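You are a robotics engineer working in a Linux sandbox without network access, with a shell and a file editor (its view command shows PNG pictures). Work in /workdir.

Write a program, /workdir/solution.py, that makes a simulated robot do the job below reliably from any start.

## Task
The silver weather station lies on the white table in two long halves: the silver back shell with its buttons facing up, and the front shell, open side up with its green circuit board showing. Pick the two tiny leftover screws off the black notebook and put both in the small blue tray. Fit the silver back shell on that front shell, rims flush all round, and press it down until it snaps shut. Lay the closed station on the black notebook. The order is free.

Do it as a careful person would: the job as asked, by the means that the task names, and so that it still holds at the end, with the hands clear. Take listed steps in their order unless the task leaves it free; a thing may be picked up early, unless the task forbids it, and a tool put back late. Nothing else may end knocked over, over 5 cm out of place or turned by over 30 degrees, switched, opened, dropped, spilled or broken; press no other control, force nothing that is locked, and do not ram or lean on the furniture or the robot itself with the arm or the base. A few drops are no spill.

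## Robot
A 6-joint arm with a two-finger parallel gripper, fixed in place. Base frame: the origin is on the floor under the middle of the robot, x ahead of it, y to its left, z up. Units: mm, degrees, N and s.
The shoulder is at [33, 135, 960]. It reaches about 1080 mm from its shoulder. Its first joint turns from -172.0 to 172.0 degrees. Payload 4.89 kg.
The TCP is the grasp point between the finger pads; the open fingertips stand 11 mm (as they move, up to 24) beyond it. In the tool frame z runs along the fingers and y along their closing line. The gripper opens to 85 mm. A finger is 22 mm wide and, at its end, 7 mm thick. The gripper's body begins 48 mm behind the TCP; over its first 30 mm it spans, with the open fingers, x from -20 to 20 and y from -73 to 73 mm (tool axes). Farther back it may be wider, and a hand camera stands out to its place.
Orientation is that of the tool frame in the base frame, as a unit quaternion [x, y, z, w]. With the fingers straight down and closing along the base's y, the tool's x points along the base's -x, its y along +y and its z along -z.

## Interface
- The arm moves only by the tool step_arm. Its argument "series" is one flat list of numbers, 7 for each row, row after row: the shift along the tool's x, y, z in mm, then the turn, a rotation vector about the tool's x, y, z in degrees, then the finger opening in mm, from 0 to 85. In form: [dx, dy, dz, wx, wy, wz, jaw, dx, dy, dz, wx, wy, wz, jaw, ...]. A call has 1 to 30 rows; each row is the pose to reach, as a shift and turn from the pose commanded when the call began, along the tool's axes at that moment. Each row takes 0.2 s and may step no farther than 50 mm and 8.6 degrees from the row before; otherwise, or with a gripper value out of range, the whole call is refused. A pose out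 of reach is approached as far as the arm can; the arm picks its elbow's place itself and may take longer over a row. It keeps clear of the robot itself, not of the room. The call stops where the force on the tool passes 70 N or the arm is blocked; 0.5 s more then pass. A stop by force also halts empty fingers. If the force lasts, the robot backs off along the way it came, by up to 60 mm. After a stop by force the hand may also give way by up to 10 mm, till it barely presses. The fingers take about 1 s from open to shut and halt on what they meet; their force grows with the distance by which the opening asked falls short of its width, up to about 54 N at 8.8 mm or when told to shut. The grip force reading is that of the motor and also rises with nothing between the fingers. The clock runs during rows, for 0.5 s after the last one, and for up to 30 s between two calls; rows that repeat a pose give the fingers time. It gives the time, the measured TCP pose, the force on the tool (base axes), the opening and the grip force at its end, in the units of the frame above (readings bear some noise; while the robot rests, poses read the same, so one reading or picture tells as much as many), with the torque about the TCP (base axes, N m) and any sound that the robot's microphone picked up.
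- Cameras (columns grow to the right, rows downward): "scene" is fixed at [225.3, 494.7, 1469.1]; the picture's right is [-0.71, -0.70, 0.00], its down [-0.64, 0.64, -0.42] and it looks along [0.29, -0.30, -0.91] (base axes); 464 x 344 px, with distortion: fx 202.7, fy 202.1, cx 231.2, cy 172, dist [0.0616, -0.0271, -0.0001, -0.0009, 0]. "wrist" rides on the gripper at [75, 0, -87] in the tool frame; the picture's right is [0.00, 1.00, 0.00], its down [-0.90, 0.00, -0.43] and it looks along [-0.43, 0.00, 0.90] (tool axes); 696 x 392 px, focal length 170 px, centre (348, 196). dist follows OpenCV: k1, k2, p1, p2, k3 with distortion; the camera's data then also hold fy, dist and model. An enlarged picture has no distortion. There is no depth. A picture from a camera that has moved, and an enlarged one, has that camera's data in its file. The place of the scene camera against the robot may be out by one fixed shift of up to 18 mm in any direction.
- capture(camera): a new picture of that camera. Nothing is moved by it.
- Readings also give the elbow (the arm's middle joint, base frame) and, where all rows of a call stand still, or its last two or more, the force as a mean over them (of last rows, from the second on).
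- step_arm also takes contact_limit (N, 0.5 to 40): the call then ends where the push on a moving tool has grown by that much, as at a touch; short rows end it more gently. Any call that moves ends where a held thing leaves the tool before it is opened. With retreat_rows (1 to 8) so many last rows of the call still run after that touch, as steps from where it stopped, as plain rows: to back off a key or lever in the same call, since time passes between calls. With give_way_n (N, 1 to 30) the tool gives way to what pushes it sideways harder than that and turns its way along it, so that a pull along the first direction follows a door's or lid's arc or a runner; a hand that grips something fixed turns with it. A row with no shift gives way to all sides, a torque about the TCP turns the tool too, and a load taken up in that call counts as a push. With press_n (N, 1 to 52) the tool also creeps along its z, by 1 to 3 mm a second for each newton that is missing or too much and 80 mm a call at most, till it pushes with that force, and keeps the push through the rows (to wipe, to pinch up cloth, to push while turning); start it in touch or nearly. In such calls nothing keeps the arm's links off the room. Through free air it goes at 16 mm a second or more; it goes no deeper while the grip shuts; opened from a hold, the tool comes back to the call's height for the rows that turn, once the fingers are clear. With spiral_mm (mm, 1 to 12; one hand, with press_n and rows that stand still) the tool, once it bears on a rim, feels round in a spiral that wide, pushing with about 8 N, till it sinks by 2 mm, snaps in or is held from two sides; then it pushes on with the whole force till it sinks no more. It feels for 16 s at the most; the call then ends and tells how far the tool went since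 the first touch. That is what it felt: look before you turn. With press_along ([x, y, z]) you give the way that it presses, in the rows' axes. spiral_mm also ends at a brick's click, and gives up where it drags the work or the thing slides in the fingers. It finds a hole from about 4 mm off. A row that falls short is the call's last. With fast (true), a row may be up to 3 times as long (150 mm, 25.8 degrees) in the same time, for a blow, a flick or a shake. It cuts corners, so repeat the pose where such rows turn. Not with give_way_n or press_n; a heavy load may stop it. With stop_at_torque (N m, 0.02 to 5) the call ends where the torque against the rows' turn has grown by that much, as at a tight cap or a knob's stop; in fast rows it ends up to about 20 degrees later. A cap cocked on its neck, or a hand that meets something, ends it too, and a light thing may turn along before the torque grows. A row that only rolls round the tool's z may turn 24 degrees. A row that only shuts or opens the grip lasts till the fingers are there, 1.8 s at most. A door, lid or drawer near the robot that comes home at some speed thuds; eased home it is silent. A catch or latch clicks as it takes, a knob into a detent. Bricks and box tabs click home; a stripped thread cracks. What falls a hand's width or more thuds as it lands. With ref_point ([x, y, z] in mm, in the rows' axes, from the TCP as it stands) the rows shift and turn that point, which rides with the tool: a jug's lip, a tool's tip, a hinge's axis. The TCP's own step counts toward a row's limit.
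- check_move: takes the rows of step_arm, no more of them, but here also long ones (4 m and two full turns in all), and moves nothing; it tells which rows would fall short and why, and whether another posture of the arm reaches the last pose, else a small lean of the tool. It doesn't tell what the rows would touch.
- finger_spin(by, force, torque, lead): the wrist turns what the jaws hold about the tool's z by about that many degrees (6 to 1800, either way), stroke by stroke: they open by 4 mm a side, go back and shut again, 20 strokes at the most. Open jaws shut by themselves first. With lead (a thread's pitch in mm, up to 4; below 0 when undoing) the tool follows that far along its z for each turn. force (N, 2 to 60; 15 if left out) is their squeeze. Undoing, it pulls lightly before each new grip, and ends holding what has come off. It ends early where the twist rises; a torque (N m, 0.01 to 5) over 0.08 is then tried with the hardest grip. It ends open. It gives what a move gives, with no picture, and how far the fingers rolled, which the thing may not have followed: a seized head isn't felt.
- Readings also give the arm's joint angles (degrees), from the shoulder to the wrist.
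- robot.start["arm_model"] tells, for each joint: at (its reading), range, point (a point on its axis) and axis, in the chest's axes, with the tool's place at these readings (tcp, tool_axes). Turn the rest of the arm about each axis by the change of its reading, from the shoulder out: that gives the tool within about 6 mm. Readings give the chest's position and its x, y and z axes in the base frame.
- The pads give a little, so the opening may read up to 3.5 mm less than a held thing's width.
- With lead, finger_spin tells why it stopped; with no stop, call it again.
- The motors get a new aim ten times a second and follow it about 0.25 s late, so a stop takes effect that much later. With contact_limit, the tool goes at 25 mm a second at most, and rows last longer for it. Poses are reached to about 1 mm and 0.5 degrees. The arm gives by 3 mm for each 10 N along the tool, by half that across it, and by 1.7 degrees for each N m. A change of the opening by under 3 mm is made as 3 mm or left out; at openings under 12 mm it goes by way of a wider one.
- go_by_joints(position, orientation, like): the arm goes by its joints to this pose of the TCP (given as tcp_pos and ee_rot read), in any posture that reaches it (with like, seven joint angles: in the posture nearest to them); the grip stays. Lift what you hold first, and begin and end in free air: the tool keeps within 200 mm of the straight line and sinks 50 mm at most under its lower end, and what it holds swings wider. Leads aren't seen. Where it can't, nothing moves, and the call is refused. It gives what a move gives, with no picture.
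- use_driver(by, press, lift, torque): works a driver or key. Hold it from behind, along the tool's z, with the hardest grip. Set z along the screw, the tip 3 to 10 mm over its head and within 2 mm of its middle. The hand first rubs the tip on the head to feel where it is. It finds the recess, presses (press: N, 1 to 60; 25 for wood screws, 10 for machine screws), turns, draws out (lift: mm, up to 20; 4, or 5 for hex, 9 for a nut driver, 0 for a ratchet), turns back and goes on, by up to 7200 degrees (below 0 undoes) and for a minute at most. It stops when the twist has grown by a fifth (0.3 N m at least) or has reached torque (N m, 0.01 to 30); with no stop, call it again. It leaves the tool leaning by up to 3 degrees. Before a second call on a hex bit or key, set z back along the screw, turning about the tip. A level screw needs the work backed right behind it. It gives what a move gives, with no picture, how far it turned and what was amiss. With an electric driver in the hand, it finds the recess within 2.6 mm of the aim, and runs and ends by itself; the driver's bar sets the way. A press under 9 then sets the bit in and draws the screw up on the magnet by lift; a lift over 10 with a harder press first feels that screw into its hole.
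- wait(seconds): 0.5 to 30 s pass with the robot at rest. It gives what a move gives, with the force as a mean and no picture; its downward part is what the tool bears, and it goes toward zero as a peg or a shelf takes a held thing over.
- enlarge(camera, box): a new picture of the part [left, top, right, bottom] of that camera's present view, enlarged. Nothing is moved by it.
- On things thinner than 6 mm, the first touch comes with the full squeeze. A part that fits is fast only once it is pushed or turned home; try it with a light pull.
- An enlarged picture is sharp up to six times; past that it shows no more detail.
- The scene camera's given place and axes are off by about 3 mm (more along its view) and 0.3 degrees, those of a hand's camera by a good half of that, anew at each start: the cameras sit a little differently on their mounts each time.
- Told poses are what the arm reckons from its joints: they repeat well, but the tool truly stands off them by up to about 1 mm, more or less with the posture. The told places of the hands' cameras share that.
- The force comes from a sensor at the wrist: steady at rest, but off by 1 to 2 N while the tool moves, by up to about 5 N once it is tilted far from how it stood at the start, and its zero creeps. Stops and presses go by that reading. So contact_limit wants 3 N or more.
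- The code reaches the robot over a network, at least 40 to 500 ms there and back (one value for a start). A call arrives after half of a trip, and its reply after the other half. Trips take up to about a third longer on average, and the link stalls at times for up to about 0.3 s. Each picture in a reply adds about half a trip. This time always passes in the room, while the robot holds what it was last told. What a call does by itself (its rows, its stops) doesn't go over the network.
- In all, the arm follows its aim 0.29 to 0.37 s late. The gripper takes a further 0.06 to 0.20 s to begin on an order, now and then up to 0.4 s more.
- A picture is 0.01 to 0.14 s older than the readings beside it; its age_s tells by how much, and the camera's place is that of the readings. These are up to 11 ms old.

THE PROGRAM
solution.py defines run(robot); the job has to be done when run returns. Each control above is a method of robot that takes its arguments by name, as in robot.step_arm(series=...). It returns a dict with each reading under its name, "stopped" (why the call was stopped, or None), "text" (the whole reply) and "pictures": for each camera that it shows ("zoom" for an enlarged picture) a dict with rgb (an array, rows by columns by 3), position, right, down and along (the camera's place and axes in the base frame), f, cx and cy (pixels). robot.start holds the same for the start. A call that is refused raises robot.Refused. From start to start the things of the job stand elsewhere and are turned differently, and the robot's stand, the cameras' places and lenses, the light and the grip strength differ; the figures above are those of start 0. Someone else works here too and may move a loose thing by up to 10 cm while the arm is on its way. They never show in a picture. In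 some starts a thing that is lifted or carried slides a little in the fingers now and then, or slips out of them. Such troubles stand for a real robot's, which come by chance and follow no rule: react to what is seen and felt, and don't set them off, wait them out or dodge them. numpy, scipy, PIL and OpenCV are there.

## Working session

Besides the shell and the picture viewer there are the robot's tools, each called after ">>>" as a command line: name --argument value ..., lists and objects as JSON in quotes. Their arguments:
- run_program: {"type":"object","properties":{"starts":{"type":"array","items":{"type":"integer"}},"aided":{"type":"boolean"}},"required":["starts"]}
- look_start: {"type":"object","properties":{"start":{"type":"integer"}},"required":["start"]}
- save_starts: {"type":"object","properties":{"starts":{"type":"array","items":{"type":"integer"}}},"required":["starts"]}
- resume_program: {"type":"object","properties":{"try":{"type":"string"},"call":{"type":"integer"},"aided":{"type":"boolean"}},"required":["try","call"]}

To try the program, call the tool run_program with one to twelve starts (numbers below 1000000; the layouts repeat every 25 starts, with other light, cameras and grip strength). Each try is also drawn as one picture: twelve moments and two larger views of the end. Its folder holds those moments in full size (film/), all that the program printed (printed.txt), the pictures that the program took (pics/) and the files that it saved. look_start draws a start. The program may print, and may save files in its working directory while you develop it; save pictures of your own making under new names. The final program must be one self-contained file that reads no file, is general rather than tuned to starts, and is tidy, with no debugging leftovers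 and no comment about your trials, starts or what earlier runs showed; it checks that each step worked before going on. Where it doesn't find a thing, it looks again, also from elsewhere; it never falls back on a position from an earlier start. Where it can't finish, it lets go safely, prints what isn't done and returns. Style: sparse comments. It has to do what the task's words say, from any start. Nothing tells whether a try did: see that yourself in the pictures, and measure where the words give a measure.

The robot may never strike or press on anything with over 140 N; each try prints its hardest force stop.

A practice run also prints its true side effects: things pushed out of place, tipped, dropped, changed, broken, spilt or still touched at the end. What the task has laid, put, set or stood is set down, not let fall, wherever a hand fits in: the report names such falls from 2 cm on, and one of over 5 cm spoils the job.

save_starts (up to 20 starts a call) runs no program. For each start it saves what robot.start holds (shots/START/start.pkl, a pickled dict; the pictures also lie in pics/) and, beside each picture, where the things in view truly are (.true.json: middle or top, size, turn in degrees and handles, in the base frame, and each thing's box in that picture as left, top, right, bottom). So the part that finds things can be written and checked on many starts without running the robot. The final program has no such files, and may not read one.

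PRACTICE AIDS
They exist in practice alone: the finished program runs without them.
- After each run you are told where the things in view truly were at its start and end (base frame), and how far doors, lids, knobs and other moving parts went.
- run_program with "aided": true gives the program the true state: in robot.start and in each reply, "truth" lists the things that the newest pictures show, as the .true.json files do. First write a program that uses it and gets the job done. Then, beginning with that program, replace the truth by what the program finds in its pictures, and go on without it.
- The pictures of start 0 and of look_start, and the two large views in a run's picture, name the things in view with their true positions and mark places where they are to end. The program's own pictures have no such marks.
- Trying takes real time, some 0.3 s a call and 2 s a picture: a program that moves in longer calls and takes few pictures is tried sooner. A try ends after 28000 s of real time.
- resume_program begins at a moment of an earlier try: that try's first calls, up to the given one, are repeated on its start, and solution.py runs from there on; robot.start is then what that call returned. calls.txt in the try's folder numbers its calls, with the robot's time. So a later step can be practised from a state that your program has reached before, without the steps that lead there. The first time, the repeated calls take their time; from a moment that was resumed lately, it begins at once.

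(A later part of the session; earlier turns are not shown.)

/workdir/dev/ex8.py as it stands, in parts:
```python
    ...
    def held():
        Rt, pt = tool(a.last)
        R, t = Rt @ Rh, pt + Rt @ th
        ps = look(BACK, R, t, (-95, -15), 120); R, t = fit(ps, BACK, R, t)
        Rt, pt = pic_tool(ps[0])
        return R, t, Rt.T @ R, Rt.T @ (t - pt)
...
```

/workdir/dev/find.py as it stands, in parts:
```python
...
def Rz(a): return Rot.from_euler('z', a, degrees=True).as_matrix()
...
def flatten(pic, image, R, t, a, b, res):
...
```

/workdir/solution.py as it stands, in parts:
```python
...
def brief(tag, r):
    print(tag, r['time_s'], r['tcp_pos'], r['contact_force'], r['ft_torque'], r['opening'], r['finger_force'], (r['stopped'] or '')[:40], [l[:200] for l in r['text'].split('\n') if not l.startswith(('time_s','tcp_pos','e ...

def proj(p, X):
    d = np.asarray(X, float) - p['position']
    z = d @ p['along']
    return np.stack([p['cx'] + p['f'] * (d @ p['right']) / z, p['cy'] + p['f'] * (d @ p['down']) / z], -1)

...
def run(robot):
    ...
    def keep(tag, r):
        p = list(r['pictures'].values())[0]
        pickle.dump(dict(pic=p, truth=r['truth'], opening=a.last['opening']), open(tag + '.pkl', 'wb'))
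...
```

View /workdir/pics/a.png

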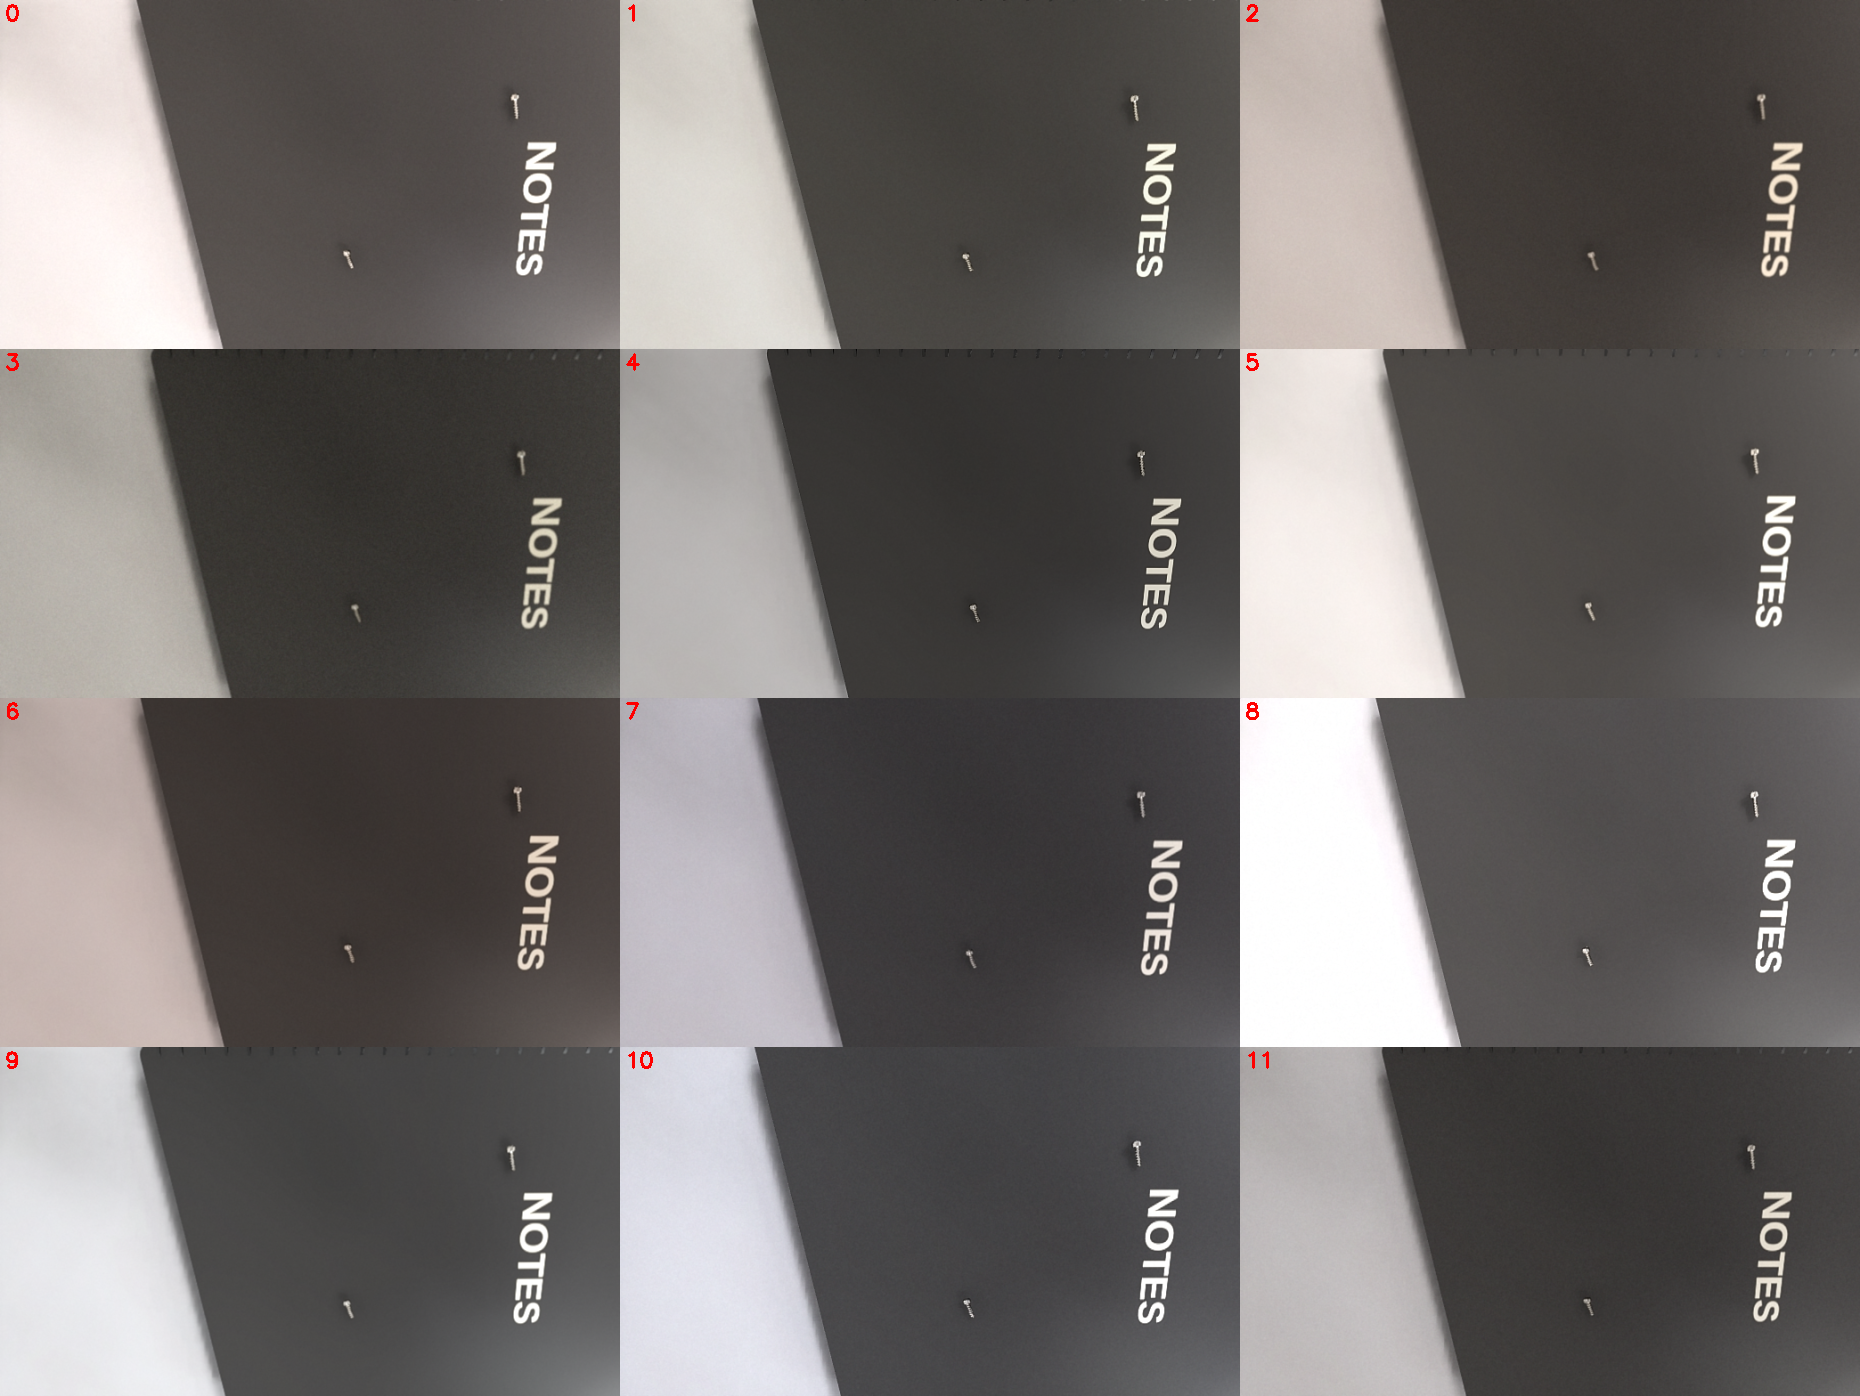

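```bash
cd /workdir && cat > dev/t2.py <<'E'
import pickle,json,glob
exec(open('dev/find.py').read())
u=np.array([1,-1,0])/2**.5; v=np.array([1,1,0])/2**.5
others={}
trays=[]
for s in range(25):
    T={}
    for f in glob.glob(f'shots/{s}/pics/*.true.json'):
        T.update({t['name']:t for t in json.load(open(f))['things']})
    for f in glob.glob(f'runs/012_start{s}/*.pkl'):
        T.update({t['name']:t for t in pickle.load(open(f,'rb'))['truth']})
    F=None
    if 'silver weather station' in T: F=np.array(T['silver weather station']['centre'])
    elif 'notebook' in T: F=np.array(T['notebook']['centre'])-[184,-212,0]
    if F is None: print(s,'none'); continue
    if 'screw tray' in T:
        c=np.array(T['screw tray']['centre']); d=c-F
        print(s,F[:2],'tray',c,'uv',round(d@u),round(d@v),'r',round(np.hypot(c[0]-60,c[1])),T['screw tray']['yaw'],T['screw tray']['tilt']); trays.append((d@u,d@v))
    for n,t in T.items():
        if 'size' in t and n not in others and n!='screw tray':
            d=np.array(t['centre'])-F; others[n]=(round(d@u),round(d@v),t['size'],t['yaw'],t['foot_top_z'])
for n,o in others.items(): print(n,o)
d=pickle.load(open('runs/012_start8/sv2.pkl','rb'))
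im,seen=flatten(d['pic'],d['pic']['rgb'],Rz(-45),np.r_[495,470,765.]+200*v,500,300,0.7)
cv2.imwrite('pics/a.png',im[::-1,:,::-1])
E
python3 dev/t2.py
```

```text
0 [566. 495.] tray [720. 652. 770.] uv -2 220 r 928 -144.0 2
1 [495. 495.] tray [540. 643. 768.] uv -73 136 r 802 38.0 0
2 [530. 530.] tray [828. 404. 769.] uv 300 122 r 868 48.0 2
3 [530. 530.] tray [569. 701. 768.] uv -93 148 r 866 -22.0 0
4 [601. 531.] tray [618. 677. 768.] uv -91 115 r 877 -54.0 0
5 [565. 566.] tray [601. 756. 768.] uv -109 160 r 930 -10.0 0
6 [566. 566.] tray [555. 777. 768.] uv -157 141 r 921 55.0 0
7 [530. 530.] tray [709. 570. 768.] uv 98 155 r 864 -118.0 0
8 [495. 495.] tray [813. 581. 768.] uv 164 286 r 951 27.0 0
9 [565. 566.] tray [827. 656. 770.] uv 122 249 r 1009 -70.0 2
10 [530. 531.] tray [623. 720. 770.] uv -68 199 r 914 91.0 2
11 [566. 566.] tray [542. 757. 768.] uv -152 118 r 897 -40.0 0
12 [495. 566.] tray [822. 599. 768.] uv 208 255 r 969 -122.0 0
13 [495. 495.] tray [478. 685. 768.] uv -146 122 r 802 -38.0 0
14 [530. 531.] tray [529. 721. 768.] uv -135 134 r 860 134.0 0
15 [530. 531.] tray [730. 553. 768.] uv 126 157 r 869 -86.0 0
16 [530. 460.] tray [691. 549. 768.] uv 51 177 r 836 -126.0 0
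17 [566. 495.] tray [811. 433. 768.] uv 217 129 r 867 -147.0 0
18 [601. 530.] tray [913. 588. 768.] uv 180 262 r 1036 -164.0 0
19 [495. 566.] tray [698. 576. 768.] uv 136 151 r 860 -38.0 0
20 [530. 530.] tray [614. 732. 769.] uv -83 202 r 918 -147.0 2
21 [530. 530.] tray [658. 577. 768.] uv 57 124 r 831 171.0 0
22 [565. 566.] tray [636. 791. 769.] uv -109 209 r 978 -137.0 2
23 [530. 530.] tray [658. 576. 768.] uv 58 123 r 830 40.0 0
24 [601. 530.] tray [610. 706. 768.] uv -118 131 r 895 9.0 0
silver weather station (0, 0, [235.0, 85.0, 14.0], -45.0, [760.0, 774.0])
notebook (280, -20, [155.0, 210.0, 13.0], 45.0, [760.0, 773.0])
silver station battery cover (-372, 0, [62.0, 30.0, 3.0], -45.0, [777.0, 781.0])
silver station back shell (-300, 0, [235.0, 85.0, 19.0], -45.0, [760.0, 781.0])
cross-head screwdriver (-345, 180, [165.0, 18.0, 18.0], -25.0, [760.0, 778.0])
plastic pry tool (-649, 49, [122.0, 12.0, 7.0], -45.0, [760.0, 767.0])
circuit brush (-753, -50, [145.0, 13.0, 19.0], -45.0, [760.0, 779.0])
case screw (315, 6, [4.0, 4.0, 9.0], -45.0, [772.0, 777.0])
battery charger (350, 285, [135.0, 66.0, 26.0], -41.0, [760.0, 786.0])
stand adapter plug (653, 230, [42.0, 58.0, 51.0], -135.0, [861.0, 919.0])
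rechargeable battery (200, 433, [50.0, 14.0, 14.0], 50.0, [764.0, 778.0])
rechargeable tray (220, 435, [100.0, 70.0, 14.0], -42.0, [760.0, 774.0])
grey station battery cover (59, 375, [62.0, 30.0, 3.0], -109.0, [760.0, 763.0])
grey station front shell (-159, 426, [235.0, 85.0, 14.0], -83.0, [769.0, 799.0])
weather station stand (-275, 327, [113.0, 113.0, 58.0], -89.0, [760.0, 818.0])
grey station back shell (-133, 436, [235.0, 85.0, 19.0], -78.0, [760.0, 779.0])
outdoor sensor (-484, 285, [138.0, 48.0, 26.0], -37.0, [760.0, 786.0])
sensor cover (-521, 279, [62.0, 30.0, 3.0], -37.0, [784.0, 787.0])
dried glue crumb (-182, 363, [5.0, 4.0, 2.0], -45.0, [760.0, 762.0])
```

View /workdir/pics/a.png

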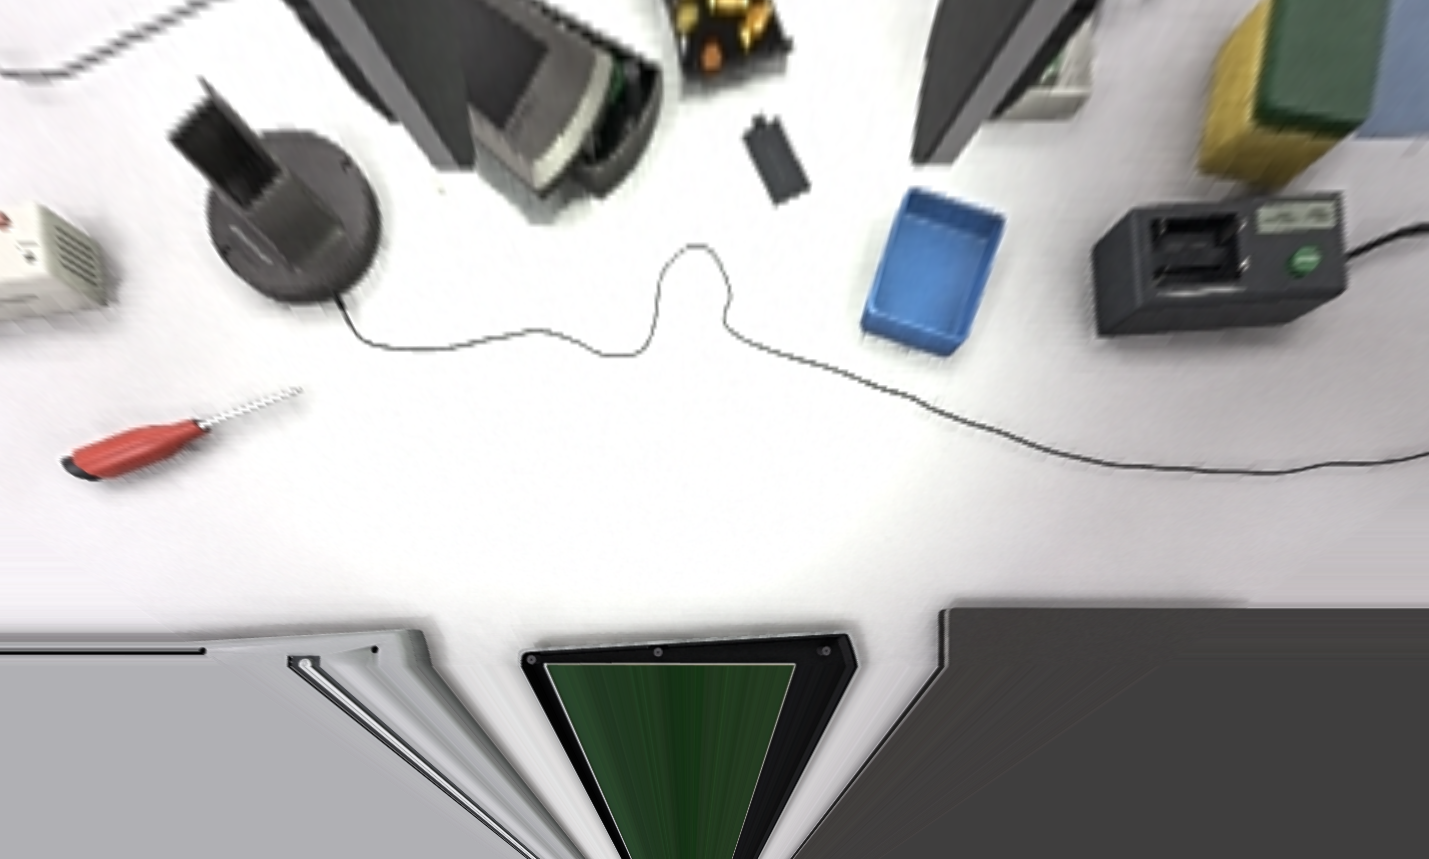

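```bash
cd /workdir && cat > dev/main.py <<'E'
"""Close the weather station, put the loose screws in the tray and lay the station on the notebook."""
from collections import namedtuple

import cv2
import numpy as np
from scipy.optimize import least_squares
from scipy.spatial.transform import Rotation

UP = np.array([0.0, 0.0, 1.0])
TABLE = 760.0
CLEAR = TABLE + 95      # TCP height at which the hand passes over everything on the table
TIP = 23.8              # nearly shut fingertips beyond the TCP
OPEN = 85.0

# Both shells have x toward the wide end; z is zero on the front's rim and on the back's top.
RIM = 12.0              # front shell's rim over the table
BACK = 19.5             # top of the loose back shell over the table
SHUT = 18.8             # back's top over the front's rim when snapped
SEATED = 19.85          # the same when it only rests on the catches
GRIP_X = -8.0
COVER = 13.0            # notebook's top over the table
POSTS = [(x, s * y) for x, y in ((-108, 21.74), (-22, 26.87), (92, 28)) for s in (1, -1)]
CHIPS = [(-88.85, 13.4), (-66.8, 5.4), (-44.83, 7.4), (-22.8, 9.4), (-0.8, 11.4), (21.2, 13.4)]
MARKS = {
    'front': [('post', (x, y, 0)) for x, y in POSTS] + [('chip', (x, y, -4.1)) for x, y in CHIPS],
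    'back': [('hole', (x, y, 0)) for x, y in POSTS]
    + [('slits', (-29.2, 0, 0)), ('grill', (2.66, 0, 0)), ('keyhole', (81.95, 0, 0))],
}


class Trouble(Exception):
    """A step did not work; it may be tried again."""


# ---------------------------------------------------------------- geometry

class Pose(namedtuple('Pose', 'R p')):
    def at(self, x=0.0, y=0.0, z=0.0):
        return self.p + self.R @ (x, y, z)

    def __matmul__(self, other):
        return Pose(self.R @ other.R, self.at(*other.p))

    def inverse(self):
        return Pose(self.R.T, -self.R.T @ self.p)

    def moved(self, shift):
        return Pose(self.R, self.p + shift)

    def at_height(self, z):
        return Pose(self.R, np.r_[self.p[:2], z])

    @property
    def yaw(self):
        return bearing(self.R[:, 0])

    @property
    def tilt(self):
        return np.degrees(np.arccos(min(1.0, abs(self.R[2, 2]))))


def bearing(v):
    return np.degrees(np.arctan2(v[1], v[0]))


def wrap(angle, period=360):
    return (angle + period / 2) % period - period / 2


def apart(a, b):
    return np.linalg.norm((a - b)[:2])


def turn(vector):
    return Rotation.from_rotvec(np.radians(vector)).as_matrix()


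def turn_of(R):
    return np.degrees(Rotation.from_matrix(R).as_rotvec())


def level(yaw):
    return turn(yaw * UP)


def down(yaw, lean=0.0):
    """Tool axes with the camera's side toward yaw and the fingers leaning away from it."""
    return level(yaw) @ turn((180, 0, 0)) @ turn((0, -lean, 0))


# Columns: the picture's right, its down and the line of sight, in the tool's frame.
LENS = Pose(np.array([[0, -0.9022, -0.4313], [1, 0, 0], [0, -0.4313, 0.9022]]), np.array([75.0, 0, -87]))
GRIP = Pose(down(180), np.array([GRIP_X, 0, 0]))


# ---------------------------------------------------------------- vision

def project(pic, X):
    d = np.asarray(X, float) - pic['position']
    depth = np.maximum(d @ pic['along'], 1e-3)
    return np.stack([pic['cx'] + pic['f'] * (d @ pic['right']) / depth,
                     pic['cy'] + pic['f'] * (d @ pic['down']) / depth], -1)


def slide_to(pic, X, z):
    """The point at height z on the line of sight through X."""
    ray = X - pic['position']
    return pic['position'] + ray * (z - pic['position'][2]) / ray[2]


def grid(a, b, res):
    return np.meshgrid(*(np.arange(-round(h / res), round(h / res) + 1) * res for h in (a, b)))


def flatten(pic, image, plane, a, b, res):
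    """The image as it lies on a plane, and where that plane is in view past the hand."""
    x, y = grid(a, b, res)
    uv = project(pic, plane.p + x[..., None] * plane.R[:, 0] + y[..., None] * plane.R[:, 1]) - 0.5
    u, v = np.clip(uv, -1, 9999).astype(np.float32).transpose(2, 0, 1)
    across, along = (u - pic['cx']) / pic['f'], (v - pic['cy']) / pic['f']
    seen = (u > 0) & (u < image.shape[1] - 1) & (v > 0) & (v < image.shape[0] - 1)
    seen &= (along < 0.12) | ((abs(across) < 0.33) & (along < 0.64))
    return cv2.remap(image, u, v, cv2.INTER_LINEAR, borderMode=cv2.BORDER_REPLICATE), seen


def blur(image, sigma):
    return cv2.GaussianBlur(image.astype(np.float32), (0, 0), sigma)


def brightness(rgb):
    return np.log(rgb.astype(np.float32).mean(2) + 20)


def blueness(rgb):
    c = np.log(rgb.astype(np.float32) + 20)
    blue = c[..., 2] - c[..., 0]
    return np.clip(blue - np.median(blue), 0, 0.8)


def box(x, y, x0, x1, half):
    return (x > x0) & (x < x1) & (abs(y) < half)


def outline(x, y):
    return (x > -116) & (x < 117 - y * y / 140) & (abs(y) < 35.6 + 0.0575 * x)


def draw_front(x, y):
    return np.select([box(x, y, 92, 109, 12), box(x, y, -97, 69, 18), outline(x, y)], [-0.3, -0.8, -1.6], 0.0)


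def draw_back(x, y):
    holes = [np.hypot(x - a, y - b) < 2.6 for a, b in POSTS] + [np.hypot(x - 82, y) < 4, box(x, y, 82, 92, 1.6)]
    buttons = [np.hypot(x - 45.5, abs(y) - b) < 4.3 for b in (5.7, 17.2)]
    vents = box(x, y, -36, -22, 11) | box(x, y, -12, 17, 9)
    parts = [np.any(holes, 0), np.any(buttons, 0), box(x, y, 34, 56, 24), vents, box(x, y, 62, 74, 15)]
    return np.select(parts, [-0.9, -0.2, -0.9, -0.42, -0.1], -0.27)


Look = namedtuple('Look', 'draw feature size heights period least')
LOOKS = {
    'front': Look(draw_front, brightness, (128, 52), (RIM,), 360, 0.70),
    'back': Look(draw_back, brightness, (112, 27), (RIM + SHUT, BACK, COVER + RIM + SHUT), 360, 0.70),
    'notebook': Look(lambda x, y: -1.1 * box(x, y, -105, 105, 77.5), brightness, (120, 92), (COVER,), 180, 0.75),
    'tray': Look(lambda x, y: 0.8 * box(x, y, -45, 45, 35), blueness, (62, 52), (10,), 180, 0.70),
}


def match(pic, image, look, centre, yaws, reach, res):
    """The best place of a thing's drawing for each yaw, as (score, pose), best first."""
    x, y = grid(*look.size, res)
    steps = (np.arange(4) - 1.5) * res / 4
    drawing = blur(np.mean([look.draw(x + i, y + j) for i in steps for j in steps], 0), 0.8)
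    drawing -= drawing.mean()

    def mean(values, weights=np.ones_like(drawing)):
        return cv2.matchTemplate(values.astype(np.float32), weights, cv2.TM_CCORR) / drawing.size

    hits = []
    for yaw in yaws:
        plane = Pose(level(yaw), centre)
        flat, seen = flatten(pic, image, plane, look.size[0] + reach, look.size[1] + reach, res)
        if not seen.any():
            continue
        flat = blur(np.where(seen, flat - np.median(flat[seen]), 0), 0.7)
        contrast = np.maximum((mean(flat * flat) - mean(flat) ** 2) / drawing.var(), 0.3)
        score = mean(flat, drawing) / drawing.var() / np.sqrt(contrast)
        score *= np.minimum(1, 2.5 / contrast) * np.clip(mean(seen) * 5 - 3.8, 0, 1)
        j, i = np.unravel_index(score.argmax(), score.shape)
        place = plane.at((i - (score.shape[1] - 1) / 2) * res, (j - (score.shape[0] - 1) / 2) * res)
        hits.append((score[j, i], Pose(plane.R, place)))
    return sorted(hits, key=lambda hit: -hit[0])


def spot(pic, kind, around, reach):
    """A thing's pose to a few millimetres, or None."""
    look = LOOKS[kind]
    image = look.feature(pic['rgb'])
    centre = np.r_[around[:2], TABLE + look.heights[0]]
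    guesses, hits = [], [(look.least, None)]
    for _, pose in match(pic, blur(image, 1.0), look, centre, np.arange(0, look.period, 6), reach, 3.0):
        if len(guesses) < 4 and all(apart(pose.p, g.p) > 30 or abs(wrap(pose.yaw - g.yaw)) > 20 for g in guesses):
            guesses.append(pose)
            for height in look.heights:
                place = slide_to(pic, pose.p, TABLE + height)
                hits += match(pic, image, look, place, pose.yaw + np.arange(-6, 7), 10, 1.0)[:1]
    log('   spot', kind, [round(float(h[0]), 2) for h in hits[1:]], max(hits, key=lambda hit: hit[0])[1])  # dbg
    return max(hits, key=lambda hit: hit[0])[1]


MARK_RES = 0.125


def draw_mark(kind):
    a, b = {'slits': (8, 13), 'grill': (16, 12), 'keyhole': (5, 5), 'chip': (2.25, 1.75)}.get(kind, (3.5, 3.5))
    x, y = grid(a, b, MARK_RES)
    r = np.hypot(x, y)

    def bars(width, *spec):
        return np.any([(abs(abs(x) - c) < width) & (abs(y) < half) for c, half in spec], 0)

    light = {'post': (r < 2.85) & (r > 0.75), 'hole': r > 2.55, 'chip': box(x, y, -1.2, 1.2, 0.75),
             'slits': ~bars(0.7, (2, 10.8), (6, 10.8)), 'grill': ~bars(0.8, (13.75, 6.9), (8.25, 8.5), (2.75, 10)),
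             'keyhole': (r > 3.8) & ~box(x, y, 0, 9, 1.6)}[kind]
    return blur(light, 1.2), a, b


def find_mark(pic, plane, kind, reach):
    """The pixel of a small mark that lies within reach of the plane's origin, or None."""
    drawing, a, b = draw_mark(kind)
    flat, seen = flatten(pic, pic['rgb'], plane, a + reach, b + reach, MARK_RES)
    if not seen.any():
        return None
    score = cv2.matchTemplate(flat.astype(np.float32).mean(2), drawing, cv2.TM_CCOEFF_NORMED)
    score[cv2.matchTemplate((~seen).astype(np.float32), np.ones_like(drawing), cv2.TM_CCORR) > 0.5] = 0
    j, i = np.unravel_index(score.argmax(), score.shape)
    if score[j, i] < 0.78 or not (0 < i < score.shape[1] - 1 and 0 < j < score.shape[0] - 1):
        return None

    def peak(before, top, after):
        return (after - before) / max(2 * (2 * top - before - after), 1e-9)

    x, y = i + peak(*score[j, i - 1:i + 2]), j + peak(*score[j - 1:j + 2, i])
    return project(pic, plane.at(x * MARK_RES - reach, y * MARK_RES - reach))


def fit_shell(pics, kind, pose):
    """A shell's full pose from its marks, given a rough one; None if too few marks agree."""
    for reach in (18, 4, 1.5):
        found = [(pic, mark, find_mark(pic, Pose(pose.R, pose.at(*mark)), name, reach))
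                 for pic in pics for name, mark in MARKS[kind] if name != 'chip' or reach < 5]
        found = [f for f in found if f[2] is not None]
        if len(found) < 2:
            return None

        def changed(w, pose=pose):
            return Pose(pose.R @ turn(w[:3] / 2), pose.p + w[3:])

        def misses(w):
            trial = changed(w)
            return np.concatenate([project(pic, trial.at(*mark)) - pixel for pic, mark, pixel in found] + [w * stiff])

        stiff = np.array([1, 1, 0.1, 0.05, 0.05, 0.5]) * (0.5 if reach > 5 else 0.01)
        result = least_squares(misses, np.zeros(6), loss='soft_l1', f_scale=0.5)
        pose = changed(result.x)
    errors = np.linalg.norm(result.fun[:-6].reshape(-1, 2), axis=1)
    good = np.array(list({mark for (_, mark, _), error in zip(found, errors) if error < 1.2}))
    log('   fit', kind, len(good), len(found), '%.2f' % errors.max(), pose)  # dbg
    return pose if len(good) >= 4 and np.ptp(good[:, 0]) > 60 and np.ptp(good[:, 1]) > 40 else None


def find_screws(pic, plane, a, b):
    """Poses (x along the shank) of the screws lying within a by b of the plane's origin."""
    res, margin = 0.25, 8
    red = np.log(pic['rgb'][..., 0].astype(np.float32) + 20)
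    flat, seen = flatten(pic, red, plane, a + margin, b + margin, res)
    x, y = grid(a + margin, b + margin, res)
    flat = blur(flat, 1.0)
    ground = cv2.morphologyEx(flat, cv2.MORPH_OPEN, cv2.getStructuringElement(cv2.MORPH_ELLIPSE, (29, 29)))
    ground = cv2.morphologyEx(ground, cv2.MORPH_CLOSE, cv2.getStructuringElement(cv2.MORPH_ELLIPSE, (49, 49)))
    bright = (flat - ground > 0.3) & seen
    joined = cv2.dilate(bright.astype(np.uint8), cv2.getStructuringElement(cv2.MORPH_ELLIPSE, (13, 13)))
    count, labels = cv2.connectedComponents(joined)
    screws = []
    for label in range(1, count):
        group = labels == label
        points = np.c_[x[group & bright], y[group & bright]]
        if len(points) * res ** 2 < 5 or not seen[group].all():
            continue
        axes = np.linalg.svd(points - points.mean(0), full_matrices=False)[2]
        spread = points @ axes.T
        length, width = np.ptp(spread, axis=0)
        middle = (spread.min(0) + spread.max(0)) / 2 @ axes
        log('   blob %.1f x %.1f area %.0f' % (length, width, len(points) * res ** 2), middle.round(1)) if length < 20 else 0  # dbg
        if 3.5 < length < 14 and 1.5 < width < 7 and abs(middle[0]) < a and abs(middle[1]) < b:
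            screws.append(Pose(plane.R @ level(bearing(axes[0])), plane.at(*middle)))
    return screws


# ---------------------------------------------------------------- arm

class Arm:
    def __init__(self, robot):
        self.robot, self.reading = robot, robot.start
        self.aim, self.jaw = self.pose, OPEN

    @property
    def pose(self):
        return Pose(Rotation.from_quat(self.reading['ee_rot']).as_matrix(), np.array(self.reading['tcp_pos'], float))

    @property
    def opening(self):
        return self.reading['opening']

    def row(self, pose):
        change = self.aim.inverse() @ pose
        return [float(v) for v in (*change.p, *turn_of(change.R), self.jaw)]

    def way(self, goal, step):
        """Poses on the straight line to the goal; the wrist rolls the way that avoids its end stop."""
        def split(pose):
            free = bearing(pose.p) + 170
            return np.r_[pose.p, free + wrap(pose.yaw - free), turn_of(down(pose.yaw).T @ pose.R)]

        a, b = split(self.aim), split(goal)
        n = max(1, np.linalg.norm((b - a)[:3]) / step, (abs(b[3] - a[3]) + np.linalg.norm((b - a)[4:])) / 8)
        return [Pose(down(c[3]) @ turn(c[4:]), c[:3]) for c in np.linspace(a, b, int(np.ceil(n)) + 1)[1:]]

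    def follow(self, poses, **options):
        """Run through the poses; returns why the arm stopped early, if it did."""
        for k in range(0, len(poses), 20):
            part = poses[k:k + 20]
            self.reading = self.robot.step_arm(series=[v for pose in part for v in self.row(pose)], **options)
            self.aim = part[-1]
            log('     >', self.reading['time_s'], self.reading['tcp_pos'], self.reading['contact_force'], self.opening, self.reading['finger_force'], options, (self.reading['stopped'] or '')[:150], self.reading.get('heard', ''), 'SHORT' if 'short by' in self.reading['text'] else '')  # dbg
            if self.reading['stopped'] or 'short by' in self.reading['text']:
                self.aim = self.pose
                return self.reading['stopped'] or 'out of reach'
        return None

    def move(self, goal, step=40, hold=1):
        stop = self.follow(self.way(goal, step) + [goal] * hold)
        if stop:
            raise Trouble(stop)

    def rise(self, z, step=25):
        if self.aim.p[2] < z - 1:
            self.move(self.aim.at_height(z), step, hold=0)

    def travel(self, goal, jaw=OPEN):
        """Go with an empty hand, over the things on the table."""
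        if apart(goal.p, self.aim.p) > 25 or np.linalg.norm(turn_of(self.aim.R.T @ goal.R)) > 15:
            self.rise(CLEAR)
            self.jaw = jaw
            if goal.p[2] < CLEAR:
                self.move(goal.at_height(CLEAR), hold=0)
        self.jaw = jaw
        self.move(goal, hold=3)

    def grip(self, jaw, hold=3):
        self.jaw = jaw
        self.follow([self.aim] * hold)

    def touch(self, depth, force=4, step=1.0):
        """Go down until something is met; tells whether it was."""
        return bool(self.follow(self.way(self.aim.moved(-depth * UP), step), contact_limit=force))

    def press(self, forces):
        """Push down ever harder until a snap is heard, then back off."""
        start = self.pose
        for force in forces:
            self.follow([self.aim] * 8, press_n=force)
            snapped = 'snap' in str(self.reading.get('heard'))
            if snapped:
                break
        self.follow(self.way(self.aim.moved(60 * UP), 8) + [self.aim.moved(60 * UP)] * 2)
        self.aim = self.pose
        self.rise(start.p[2] + 25)
        return snapped

    def reaches(self, pose):
        outward = level(bearing(pose.p))[:, 0]
        reply = self.robot.check_move(series=self.row(pose.moved(25 * outward)))
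        log('   check', {k: v for k, v in reply.items() if k != 'text'})  # dbg
        return not reply.get('would fall short')

    def view(self, target, distance, lean=0, swing=0):
        """Bring the camera to look at a point, leaning the hand outward where it is far."""
        for lean in range(lean, 50, 10):
            R = down(bearing(target) + 180 + swing, lean)
            pose = Pose(R, target - distance * (R @ turn((0, -10, 0)) @ UP) - R @ LENS.p)
            if self.reaches(pose):
                return self.travel(pose)
        raise Trouble('a place to look from is out of reach')

    def capture(self):
        return self.robot.capture(camera='wrist')['pictures']['wrist']

    def zoom(self, target, half):
        wide = self.robot.start['pictures']['wrist']
        height, width = wide['rgb'].shape[:2]
        x, y, z = (self.pose @ LENS).inverse().at(*target)
        size = np.array([half, half * height / width])
        middle = np.array([wide['cx'], wide['cy']]) + wide['f'] * np.array([x, y]) / z
        middle = np.clip(middle, size, (width, height) - size)
        corners = [int(v) for v in (*(middle - size), *(middle + size))]
        return self.robot.enlarge(camera='wrist', box=corners)['pictures']['zoom']


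# ---------------------------------------------------------------- job

class Job:
    def __init__(self, robot):
        self.arm = Arm(robot)
        self.seen = {}
        self.front = None
        self.held = None
        self.mislaid = []

    def lookouts(self, kind):
        if kind in self.seen:
            yield self.seen[kind].p
        scene = self.arm.robot.start['pictures']['scene']
        watched = slide_to(scene, scene['position'] + scene['along'], TABLE)
        for swing, radius in ((0, 730), (0, 900), (22, 730), (-22, 730), (15, 900), (-15, 900), (0, 580),
                              (45, 700), (-45, 700)):
            centre = np.mean([pose.p for pose in self.seen.values()], 0) if self.seen else watched
            yield level(bearing(centre) + swing) @ (radius, 0, TABLE)

    def find(self, kind):
        """A thing's rough pose, from a picture taken straight toward it."""
        log('find', kind)  # dbg
        for target in self.lookouts(kind):
            for _ in range(3):
                self.arm.view(target, 275, lean=20)
                pic = self.arm.capture()
                for other in LOOKS:
                    if other != kind and other not in self.seen:
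                        pose = spot(pic, other, target, 380)
                        if pose is not None:
                            self.seen[other] = pose
                pose = spot(pic, kind, target, 380)
                if pose is None:
                    break
                self.seen[kind] = pose
                if apart(pose.p, target) < 120:
                    return pose
                target = pose.p
        raise Trouble(f'the {kind} was not found')

    def measure(self, kind, guess, places=(-95, -20, 80), half=100):
        return fit_shell([self.arm.zoom(guess.at(x), half) for x in places], kind, guess)

    def locate(self, kind):
        """A shell's exact pose, measured with the open hand right above its middle."""
        pose = self.seen.get(kind) or self.find(kind)
        for _ in range(5):
            above = (Pose(level(pose.yaw), pose.p) @ GRIP).moved(60 * UP)
            self.arm.travel(above)
            exact = self.measure(kind, pose)
            if exact and np.linalg.norm(exact.p - pose.p) < 12:
                self.seen[kind] = exact
                return exact
            pose = exact or self.find(kind)
        raise Trouble(f'the {kind} shell could not be measured')

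    def grasp(self, top, depth):
        """Take the back shell, or the whole station, by its long sides."""
        arm = self.arm
        if top.tilt > 15:
            raise Trouble('the shell lies too steeply to be gripped')
        goal = (top @ GRIP).moved(-depth * UP)
        arm.move(goal.at_height(top.p[2] + 22), step=20, hold=0)
        if arm.follow(arm.way(goal, 5) + [goal], contact_limit=6):
            raise Trouble('a finger met something on its way down')
        arm.grip(55, hold=5)
        self.held = arm.pose.inverse() @ top
        if not 66 < arm.opening < 78:
            raise Trouble('the grip missed the shell')

    def in_hand(self):
        """The pose of the held shell; keeps track of how it sits in the fingers."""
        arm = self.arm
        pose = arm.opening > 60 and self.measure('back', arm.pose @ self.held, (-95, -15), 120)
        if not pose:
            raise Trouble('the shell has slipped')
        self.held = arm.pose.inverse() @ pose
        self.seen['back'] = pose
        log('   held', self.held)  # dbg
        return pose

    def carry(self, pose, step=25, hold=1):
        self.arm.move(pose @ self.held.inverse(), step, hold)

    def let_go(self):
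        """Set down whatever is held and take the hand clear."""
        arm = self.arm
        if arm.jaw < arm.opening - 1.5:
            arm.touch(arm.aim.p[2] - TABLE, step=2)
            arm.grip(min(OPEN, arm.opening + 14))
        self.held = None
        arm.follow(arm.way(arm.aim.at_height(max(CLEAR, arm.aim.p[2])), 15))

    # ------------------------------------------------------------ closing the station

    def misfit(self, back):
        """How far the back's ends stand beside, and how high over, their places on the front."""
        ends = np.array([self.front.inverse().at(*back.at(x)) - (x, 0, 0) for x in (-110, 110)])
        log('   misfit', ends.round(2).tolist())  # dbg
        return np.linalg.norm(ends[:, :2], axis=1).max(), ends[:, 2].max()

    def seat(self):
        """Lower the held back shell onto the front one until the rims engage."""
        arm = self.arm
        high = TABLE + BACK + 30
        for _ in range(5):
            arm.move(arm.aim.moved((high - (arm.pose @ self.held).p[2]) * UP), step=8)
            self.in_hand()
            side = self.front.R[:, 1] * np.sign(self.front.R[:, 1] @ self.front.p)
            self.carry(self.front.moved(85 * side).at_height(high), hold=3)
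            front = self.measure('front', self.front, (-95, -10))
            if not front:
                raise Trouble('the front shell is not where it was')
            self.seen['front'] = self.front = Pose(level(front.yaw), np.r_[front.p[:2], self.front.p[2]])
            self.carry(self.front.at_height(high), hold=0)
            self.carry(self.front.moved((SEATED + 9) * UP), step=6, hold=2)
            for gap in (6, 3.5):
                back = self.in_hand()
                self.misfit(back)  # dbg
                arm.move(self.front.moved((SEATED + gap) * UP) @ back.inverse() @ arm.aim, step=2, hold=2)
            arm.touch(8, force=5, step=0.7)
            beside, over = self.misfit(self.in_hand())
            if beside < 1.5 and over < SEATED + 0.8:
                return
        raise Trouble('the rims did not engage')

    def close_station(self):
        arm = self.arm
        if self.front is None:
            front = self.locate('front')
            self.front = Pose(level(front.yaw), front.p)
        back = self.locate('back')
        beside, over = self.misfit(back)
        if beside > 3 or over > SEATED + 0.4:
            self.grasp(back, 0)
            self.seat()
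            arm.grip(OPEN)
            self.held = None
            back = self.locate('back')
            beside, over = self.misfit(back)
            if beside > 3 or over > SEATED + 0.4:
                raise Trouble('the back shell does not sit flush')
        arm.grip(0)
        arm.move(Pose(down(back.yaw + 180), back.p + (TIP + 6) * UP), step=15)
        if not arm.touch(10):
            raise Trouble('the fingers did not meet the shell')
        snapped = arm.press((30, 38, 45, 52))
        _, over = self.misfit(self.locate('back'))
        if over > SHUT + (0.7 if snapped else 0.35):
            raise Trouble('the station did not snap shut')

    # ------------------------------------------------------------ screws

    def screws_in_tray(self):
        tray = self.find('tray')
        self.arm.view(tray.p, 200)
        tray = self.seen['tray'] = spot(self.arm.capture(), 'tray', tray.p, 130) or tray
        return find_screws(self.arm.zoom(tray.p, 75), tray.at_height(TABLE + 5), 42, 32)

    def screws_on_notebook(self):
        book = self.find('notebook')
        self.arm.view(book.p, 200)
        pic = self.arm.zoom(book.p, 150)
        return find_screws(pic, book.moved(1.5 * UP), 100, 64)

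    def pick_screw(self, screw):
        arm = self.arm
        for _ in range(4):
            free = bearing(screw.p) + 180
            above = Pose(down(free + wrap(screw.yaw - free, 180)), screw.p + (TIP + 20) * UP)
            arm.travel(above, jaw=18)
            near = find_screws(arm.zoom(screw.p, 58), Pose(level(above.yaw), screw.p), 15, 12)
            if not near:
                raise Trouble('the screw is not where it was')
            last, screw = screw, min(near, key=lambda s: apart(s.p, screw.p))
            log('   screw', screw)  # dbg
            if apart(screw.p, last.p) < 3 and abs(wrap(screw.yaw - last.yaw, 180)) < 12:
                break
        arm.move(Pose(above.R, screw.p + (TIP + 4) * UP), step=8, hold=2)
        if not arm.touch(12, force=3):
            raise Trouble('the fingers did not meet the ground under the screw')
        arm.grip(0, hold=4)
        arm.move(arm.aim.moved(6 * UP), step=3)
        if arm.opening < 1.2:
            raise Trouble('the fingers missed the screw')

    def drop_screw(self, taken):
        """Carry the held screw low, round the station, and set it on the tray's floor."""
        arm, tray = self.arm, self.seen['tray']
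        high = TABLE + 36
        place = max((tray.at(x) for x in (-13, 13)), key=lambda p: min((apart(p, s.p) for s in taken), default=0))
        for lean in range(0, 50, 10):
            R = down(bearing(place) + 180, lean)
            lowest = Pose(R, np.r_[place[:2], TABLE] - R @ (0, 0, TIP) + 11 * np.sin(np.radians(lean)) * UP)
            if arm.reaches(lowest.moved((high - TABLE) * UP)) and arm.reaches(lowest):
                break
        arm.rise(high + TIP, step=8)
        station = self.seen['back']
        here, there = (station.inverse().at(*p) for p in (arm.aim.p, place))
        if abs(here[1]) < 80 and abs(here[0]) > 130 and there[0] * np.sign(here[0]) < 150:
            corner = station.at(150 * np.sign(here[0]), 80 * np.sign(there[1]))
            arm.move(Pose(arm.aim.R, np.r_[corner[:2], high + TIP]), step=25, hold=0)
        arm.move(lowest.moved((high - TABLE) * UP), step=25, hold=2)
        arm.capture()  # dbg
        arm.move(lowest.moved(24 * UP), step=8, hold=0)
        arm.touch(26, force=3, step=1.3)
        if arm.opening < 1.2:
            raise Trouble('the screw was lost on the way')
        arm.move(arm.aim.moved(1.5 * UP), hold=0)
        arm.grip(14)
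        arm.rise(CLEAR, step=12)

    def clear_screws(self):
        taken = self.screws_in_tray()
        while len(taken) < 2:
            lying = self.screws_on_notebook()
            if not lying:
                raise Trouble('a screw is missing')
            self.pick_screw(lying[0])
            self.drop_screw(taken)
            before, taken = len(taken), self.screws_in_tray()
            if len(taken) <= before:
                raise Trouble('the screw is not in the tray')

    # ------------------------------------------------------------ laying the station

    def lay_station(self):
        arm = self.arm
        book = self.find('notebook')
        top = self.locate('back')
        height = TABLE + COVER + RIM + SHUT
        goal = Pose(level(top.yaw + wrap(book.yaw - top.yaw, 180)), book.p)
        self.grasp(top, 11)
        arm.move(arm.aim.moved((height + 14 - top.p[2]) * UP), step=6)
        self.in_hand()
        self.carry(goal.at_height(height + 14), hold=2)
        arm.capture()  # dbg
        self.in_hand()
        self.carry(goal.at_height(height + 6), step=5)
        arm.touch(16, force=5)
        self.seen['back'] = arm.pose @ self.held
        arm.grip(OPEN)
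        self.held = None
        top = self.locate('back')
        if apart(top.p, book.p) > 25 or top.tilt > 2 or abs(top.p[2] - height) > 5:
            raise Trouble('the station does not lie flat on the notebook')


def attempt(job, step, tries):
    for _ in range(tries):
        try:
            log('STEP', step.__name__)  # dbg
            step()
            return True
        except (Trouble, job.arm.robot.Refused) as why:
            print(f'{step.__name__}: {why}')
            job.let_go()
    return False


def run(robot):
    job = Job(robot)
    closed = attempt(job, job.close_station, 5)
    cleared = attempt(job, job.clear_screws, 6)
    laid = closed and attempt(job, job.lay_station, 4)
    job.let_go()
    for done, what in ((closed, 'closing the station'), (cleared, 'putting both screws in the tray'),
                       (laid, 'laying the station on the notebook')):
        if not done:
            print('Not done:', what)
E
cat > dev/dbg.py <<'E'


_LOG = []
def log(*a):
    def f(x):
        if isinstance(x, Pose):
            return '%s ypr%s' % (x.p.round(2), Rotation.from_matrix(x.R).as_euler('ZYX', degrees=True).round(2))
        return str(x)
    with open('log.txt', 'a') as fh:
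        fh.write(' '.join(f(x) for x in a) + '\n')
E
cat > dev/build.sh <<'E'
#!/bin/bash
cd /workdir
if [ "$1" = final ]; then grep -v '# dbg$' dev/main.py > solution.py; else cat dev/main.py dev/dbg.py "$@" > solution.py; fi
python3 -m py_compile solution.py && wc -l solution.py
E
chmod +x dev/build.sh; dev/build.sh
cat > dev/t3.py <<'E'
import pickle,time,sys
exec(open('dev/main.py').read())
def log(*a): print(*[('%s %.1f'%(x.p.round(1),x.yaw) if isinstance(x,Pose) else x) for x in a])
for s in range(12):
    print('==',s)
    d=pickle.load(open(f'runs/012_start{s}/sv0.pkl','rb')); p=d['pic']
    T={t['name']:t for t in d['truth']}
    for k in ('front','back'): spot(p,k,p['position']+p['along']*180,380)
    d=pickle.load(open(f'runs/012_start{s}/nb0.pkl','rb'))
    N=np.array(T['notebook']['centre']); N[2]=774.5
    print([(q.p-N).round(1).tolist()+[round(q.yaw)] for q in find_screws(d['pic'],Pose(level(-45),N),100,64)])
E
python3 dev/t3.py
```

```text
690 solution.py
== 0
   spot front [0.82, 0.62, 0.53, 0.52] [564.6 492.1 772. ] -45.0
   spot back [0.71, 0.67, 0.7, 0.72, 0.87, 0.55, 0.53, 0.54, 0.5, 0.5, 0.52, 0.47] [354.3 708.  779.5] -45.0
   blob 8.3 x 3.1 area 13 [-33.6 -34.6]
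   blob 8.4 x 2.9 area 14 [36.5 25.5]
[[-48.2, -0.7, 0.0, 57], [43.9, -7.8, 0.0, 62]]
== 1
   spot front [0.86, 0.62, 0.49, 0.45] [494.9 491.8 772. ] -45.0
   spot back [0.74, 0.89, 0.59, 0.45, 0.44, 0.45, 0.5, 0.48, 0.53, 0.5, 0.5, 0.49] [284.1 706.6 779.5] -45.0
   blob 8.7 x 3.1 area 13 [-33.  -33.9]
   blob 8.1 x 3.1 area 14 [37.6 26.6]
[[-47.3, -0.7, 0.0, 57], [45.4, -7.8, 0.0, 62]]
== 2
   spot front [0.82, 0.61, 0.54, 0.5] [527. 529. 772.] -45.0
   spot back [0.77, 0.87, 0.6, 0.56, 0.55, 0.58, 0.51, 0.52, 0.49, 0.46, 0.45, 0.46] [314.1 746.2 779.5] -44.0
   blob 8.7 x 3.3 area 16 [-36.5 -34.7]
   blob 8.6 x 3.3 area 18 [34.4 26.2]
[[-50.3, 1.2, 0.0, 58], [42.8, -5.8, 0.0, 60]]
== 3
   spot front [0.8, 0.6, 0.52, 0.5] [528.3 530.7 772. ] -45.0
   spot back [0.73, 0.84, 0.56, 0.55, 0.56, 0.53, 0.53, 0.54, 0.52, 0.59, 0.57, 0.63] [318.5 748.8 779.5] -45.0
   blob 8.5 x 3.2 area 16 [-36.7 -32.2]
   blob 8.2 x 3.5 area 17 [33.5 27.6]
[[-48.7, 3.2, 0.0, 57], [43.1, -4.2, 0.0, 59]]
== 4
   spot front [0.84, 0.64, 0.57, 0.43] [601.2 532.1 772. ] -45.0
   spot back [0.71, 0.86, 0.56, 0.42, 0.44, 0.41, 0.38, 0.41, 0.37, 0.38, 0.42, 0.31] [389.5 746.8 779.5] -45.0
   blob 8.5 x 2.7 area 11 [-35.9 -31.4]
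   blob 7.9 x 2.9 area 13 [34.3 28.7]
[[-47.6, 3.2, 0.0, 57], [44.5, -4.0, 0.0, 61]]
== 5
   spot front [0.82, 0.61, 0.51, 0.4] [563.5 564.6 772. ] -45.0
   spot back [0.75, 0.86, 0.58, 0.6, 0.59, 0.64, 0.53, 0.54, 0.55, 0.5, 0.51, 0.47] [354.5 781.7 779.5] -45.0
   blob 8.7 x 3.2 area 14 [-33.9 -32.2]
   blob 8.3 x 3.0 area 16 [35.9 27.2]
[[-46.7, 1.2, 0.0, 57], [44.6, -6.2, 0.0, 61]]
== 6
   spot front [0.8, 0.6, 0.53, 0.39] [561.6 562.7 772. ] -45.0
   spot back [0.75, 0.86, 0.59, 0.57, 0.56, 0.59, 0.5, 0.51, 0.51, 0.52, 0.53, 0.53] [350.4 780.  779.5] -45.0
   blob 8.4 x 3.1 area 13 [-35.4 -37.3]
   blob 8.2 x 3.3 area 17 [35.2 23.3]
[[-51.4, -1.4, 0.0, 57], [41.4, -8.4, 0.0, 61]]
== 7
   spot front [0.83, 0.6, 0.56, 0.5] [528.7 528.7 772. ] -45.0
   spot back [0.77, 0.87, 0.61, 0.49, 0.5, 0.46, 0.49, 0.51, 0.48, 0.46, 0.45, 0.46] [315.7 747.1 779.5] -45.0
   blob 9.1 x 3.1 area 15 [-36.3 -34.9]
   blob 8.4 x 3.2 area 16 [35. 26.]
[[-50.3, 0.9, 0.0, 58], [43.2, -6.4, 0.0, 61]]
== 8
   spot front [0.87, 0.62, 0.48, 0.48] [495.4 492.  772. ] -45.0
   spot back [0.75, 0.89, 0.61, 0.43, 0.42, 0.44, 0.5, 0.5, 0.47, 0.5, 0.48, 0.52] [283.7 707.1 779.5] -45.0
   blob 8.8 x 2.9 area 12 [-33.8 -35. ]
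   blob 8.1 x 2.8 area 12 [36.8 25.5]
[[-48.7, -0.8, 0.0, 58], [44.0, -8.0, 0.0, 62]]
== 9
   spot front [0.8, 0.61, 0.52, 0.4] [562.7 563.3 772. ] -45.0
   spot back [0.69, 0.7, 0.66, 0.62, 0.63, 0.6, 0.59, 0.6, 0.56, 0.7, 0.83, 0.54] [353.2 779.5 779.5] -45.0
   blob 8.6 x 3.2 area 15 [-33.2 -32.9]
   blob 8.0 x 3.2 area 16 [36.3 26.9]
[[-46.8, 0.2, 0.0, 58], [44.7, -6.6, 0.0, 60]]
== 10
   spot front [0.84, 0.6, 0.57, 0.48] [530.2 529.2 772. ] -45.0
   spot back [0.77, 0.88, 0.61, 0.45, 0.44, 0.46, 0.44, 0.44, 0.43, 0.43, 0.43, 0.43] [316.7 743.9 779.5] -45.0
   blob 8.6 x 3.1 area 13 [-34.6 -34.4]
   blob 8.5 x 2.8 area 13 [36.4 27.1]
[[-48.8, 0.1, 0.0, 57], [44.9, -6.6, 0.0, 63]]
== 11
   spot front [0.81, 0.62, 0.52, 0.48] [564.5 562.5 772. ] -45.0
   spot back [0.7, 0.85, 0.55, 0.54, 0.53, 0.56, 0.49, 0.53, 0.42, 0.46, 0.46, 0.47] [355.8 776.3 779.5] -45.0
   blob 8.3 x 3.1 area 14 [-32.7 -33.5]
   blob 8.0 x 3.2 area 14 [36.5 25.8]
[[-46.8, -0.6, 0.0, 57], [44.0, -7.6, 0.0, 62]]
```

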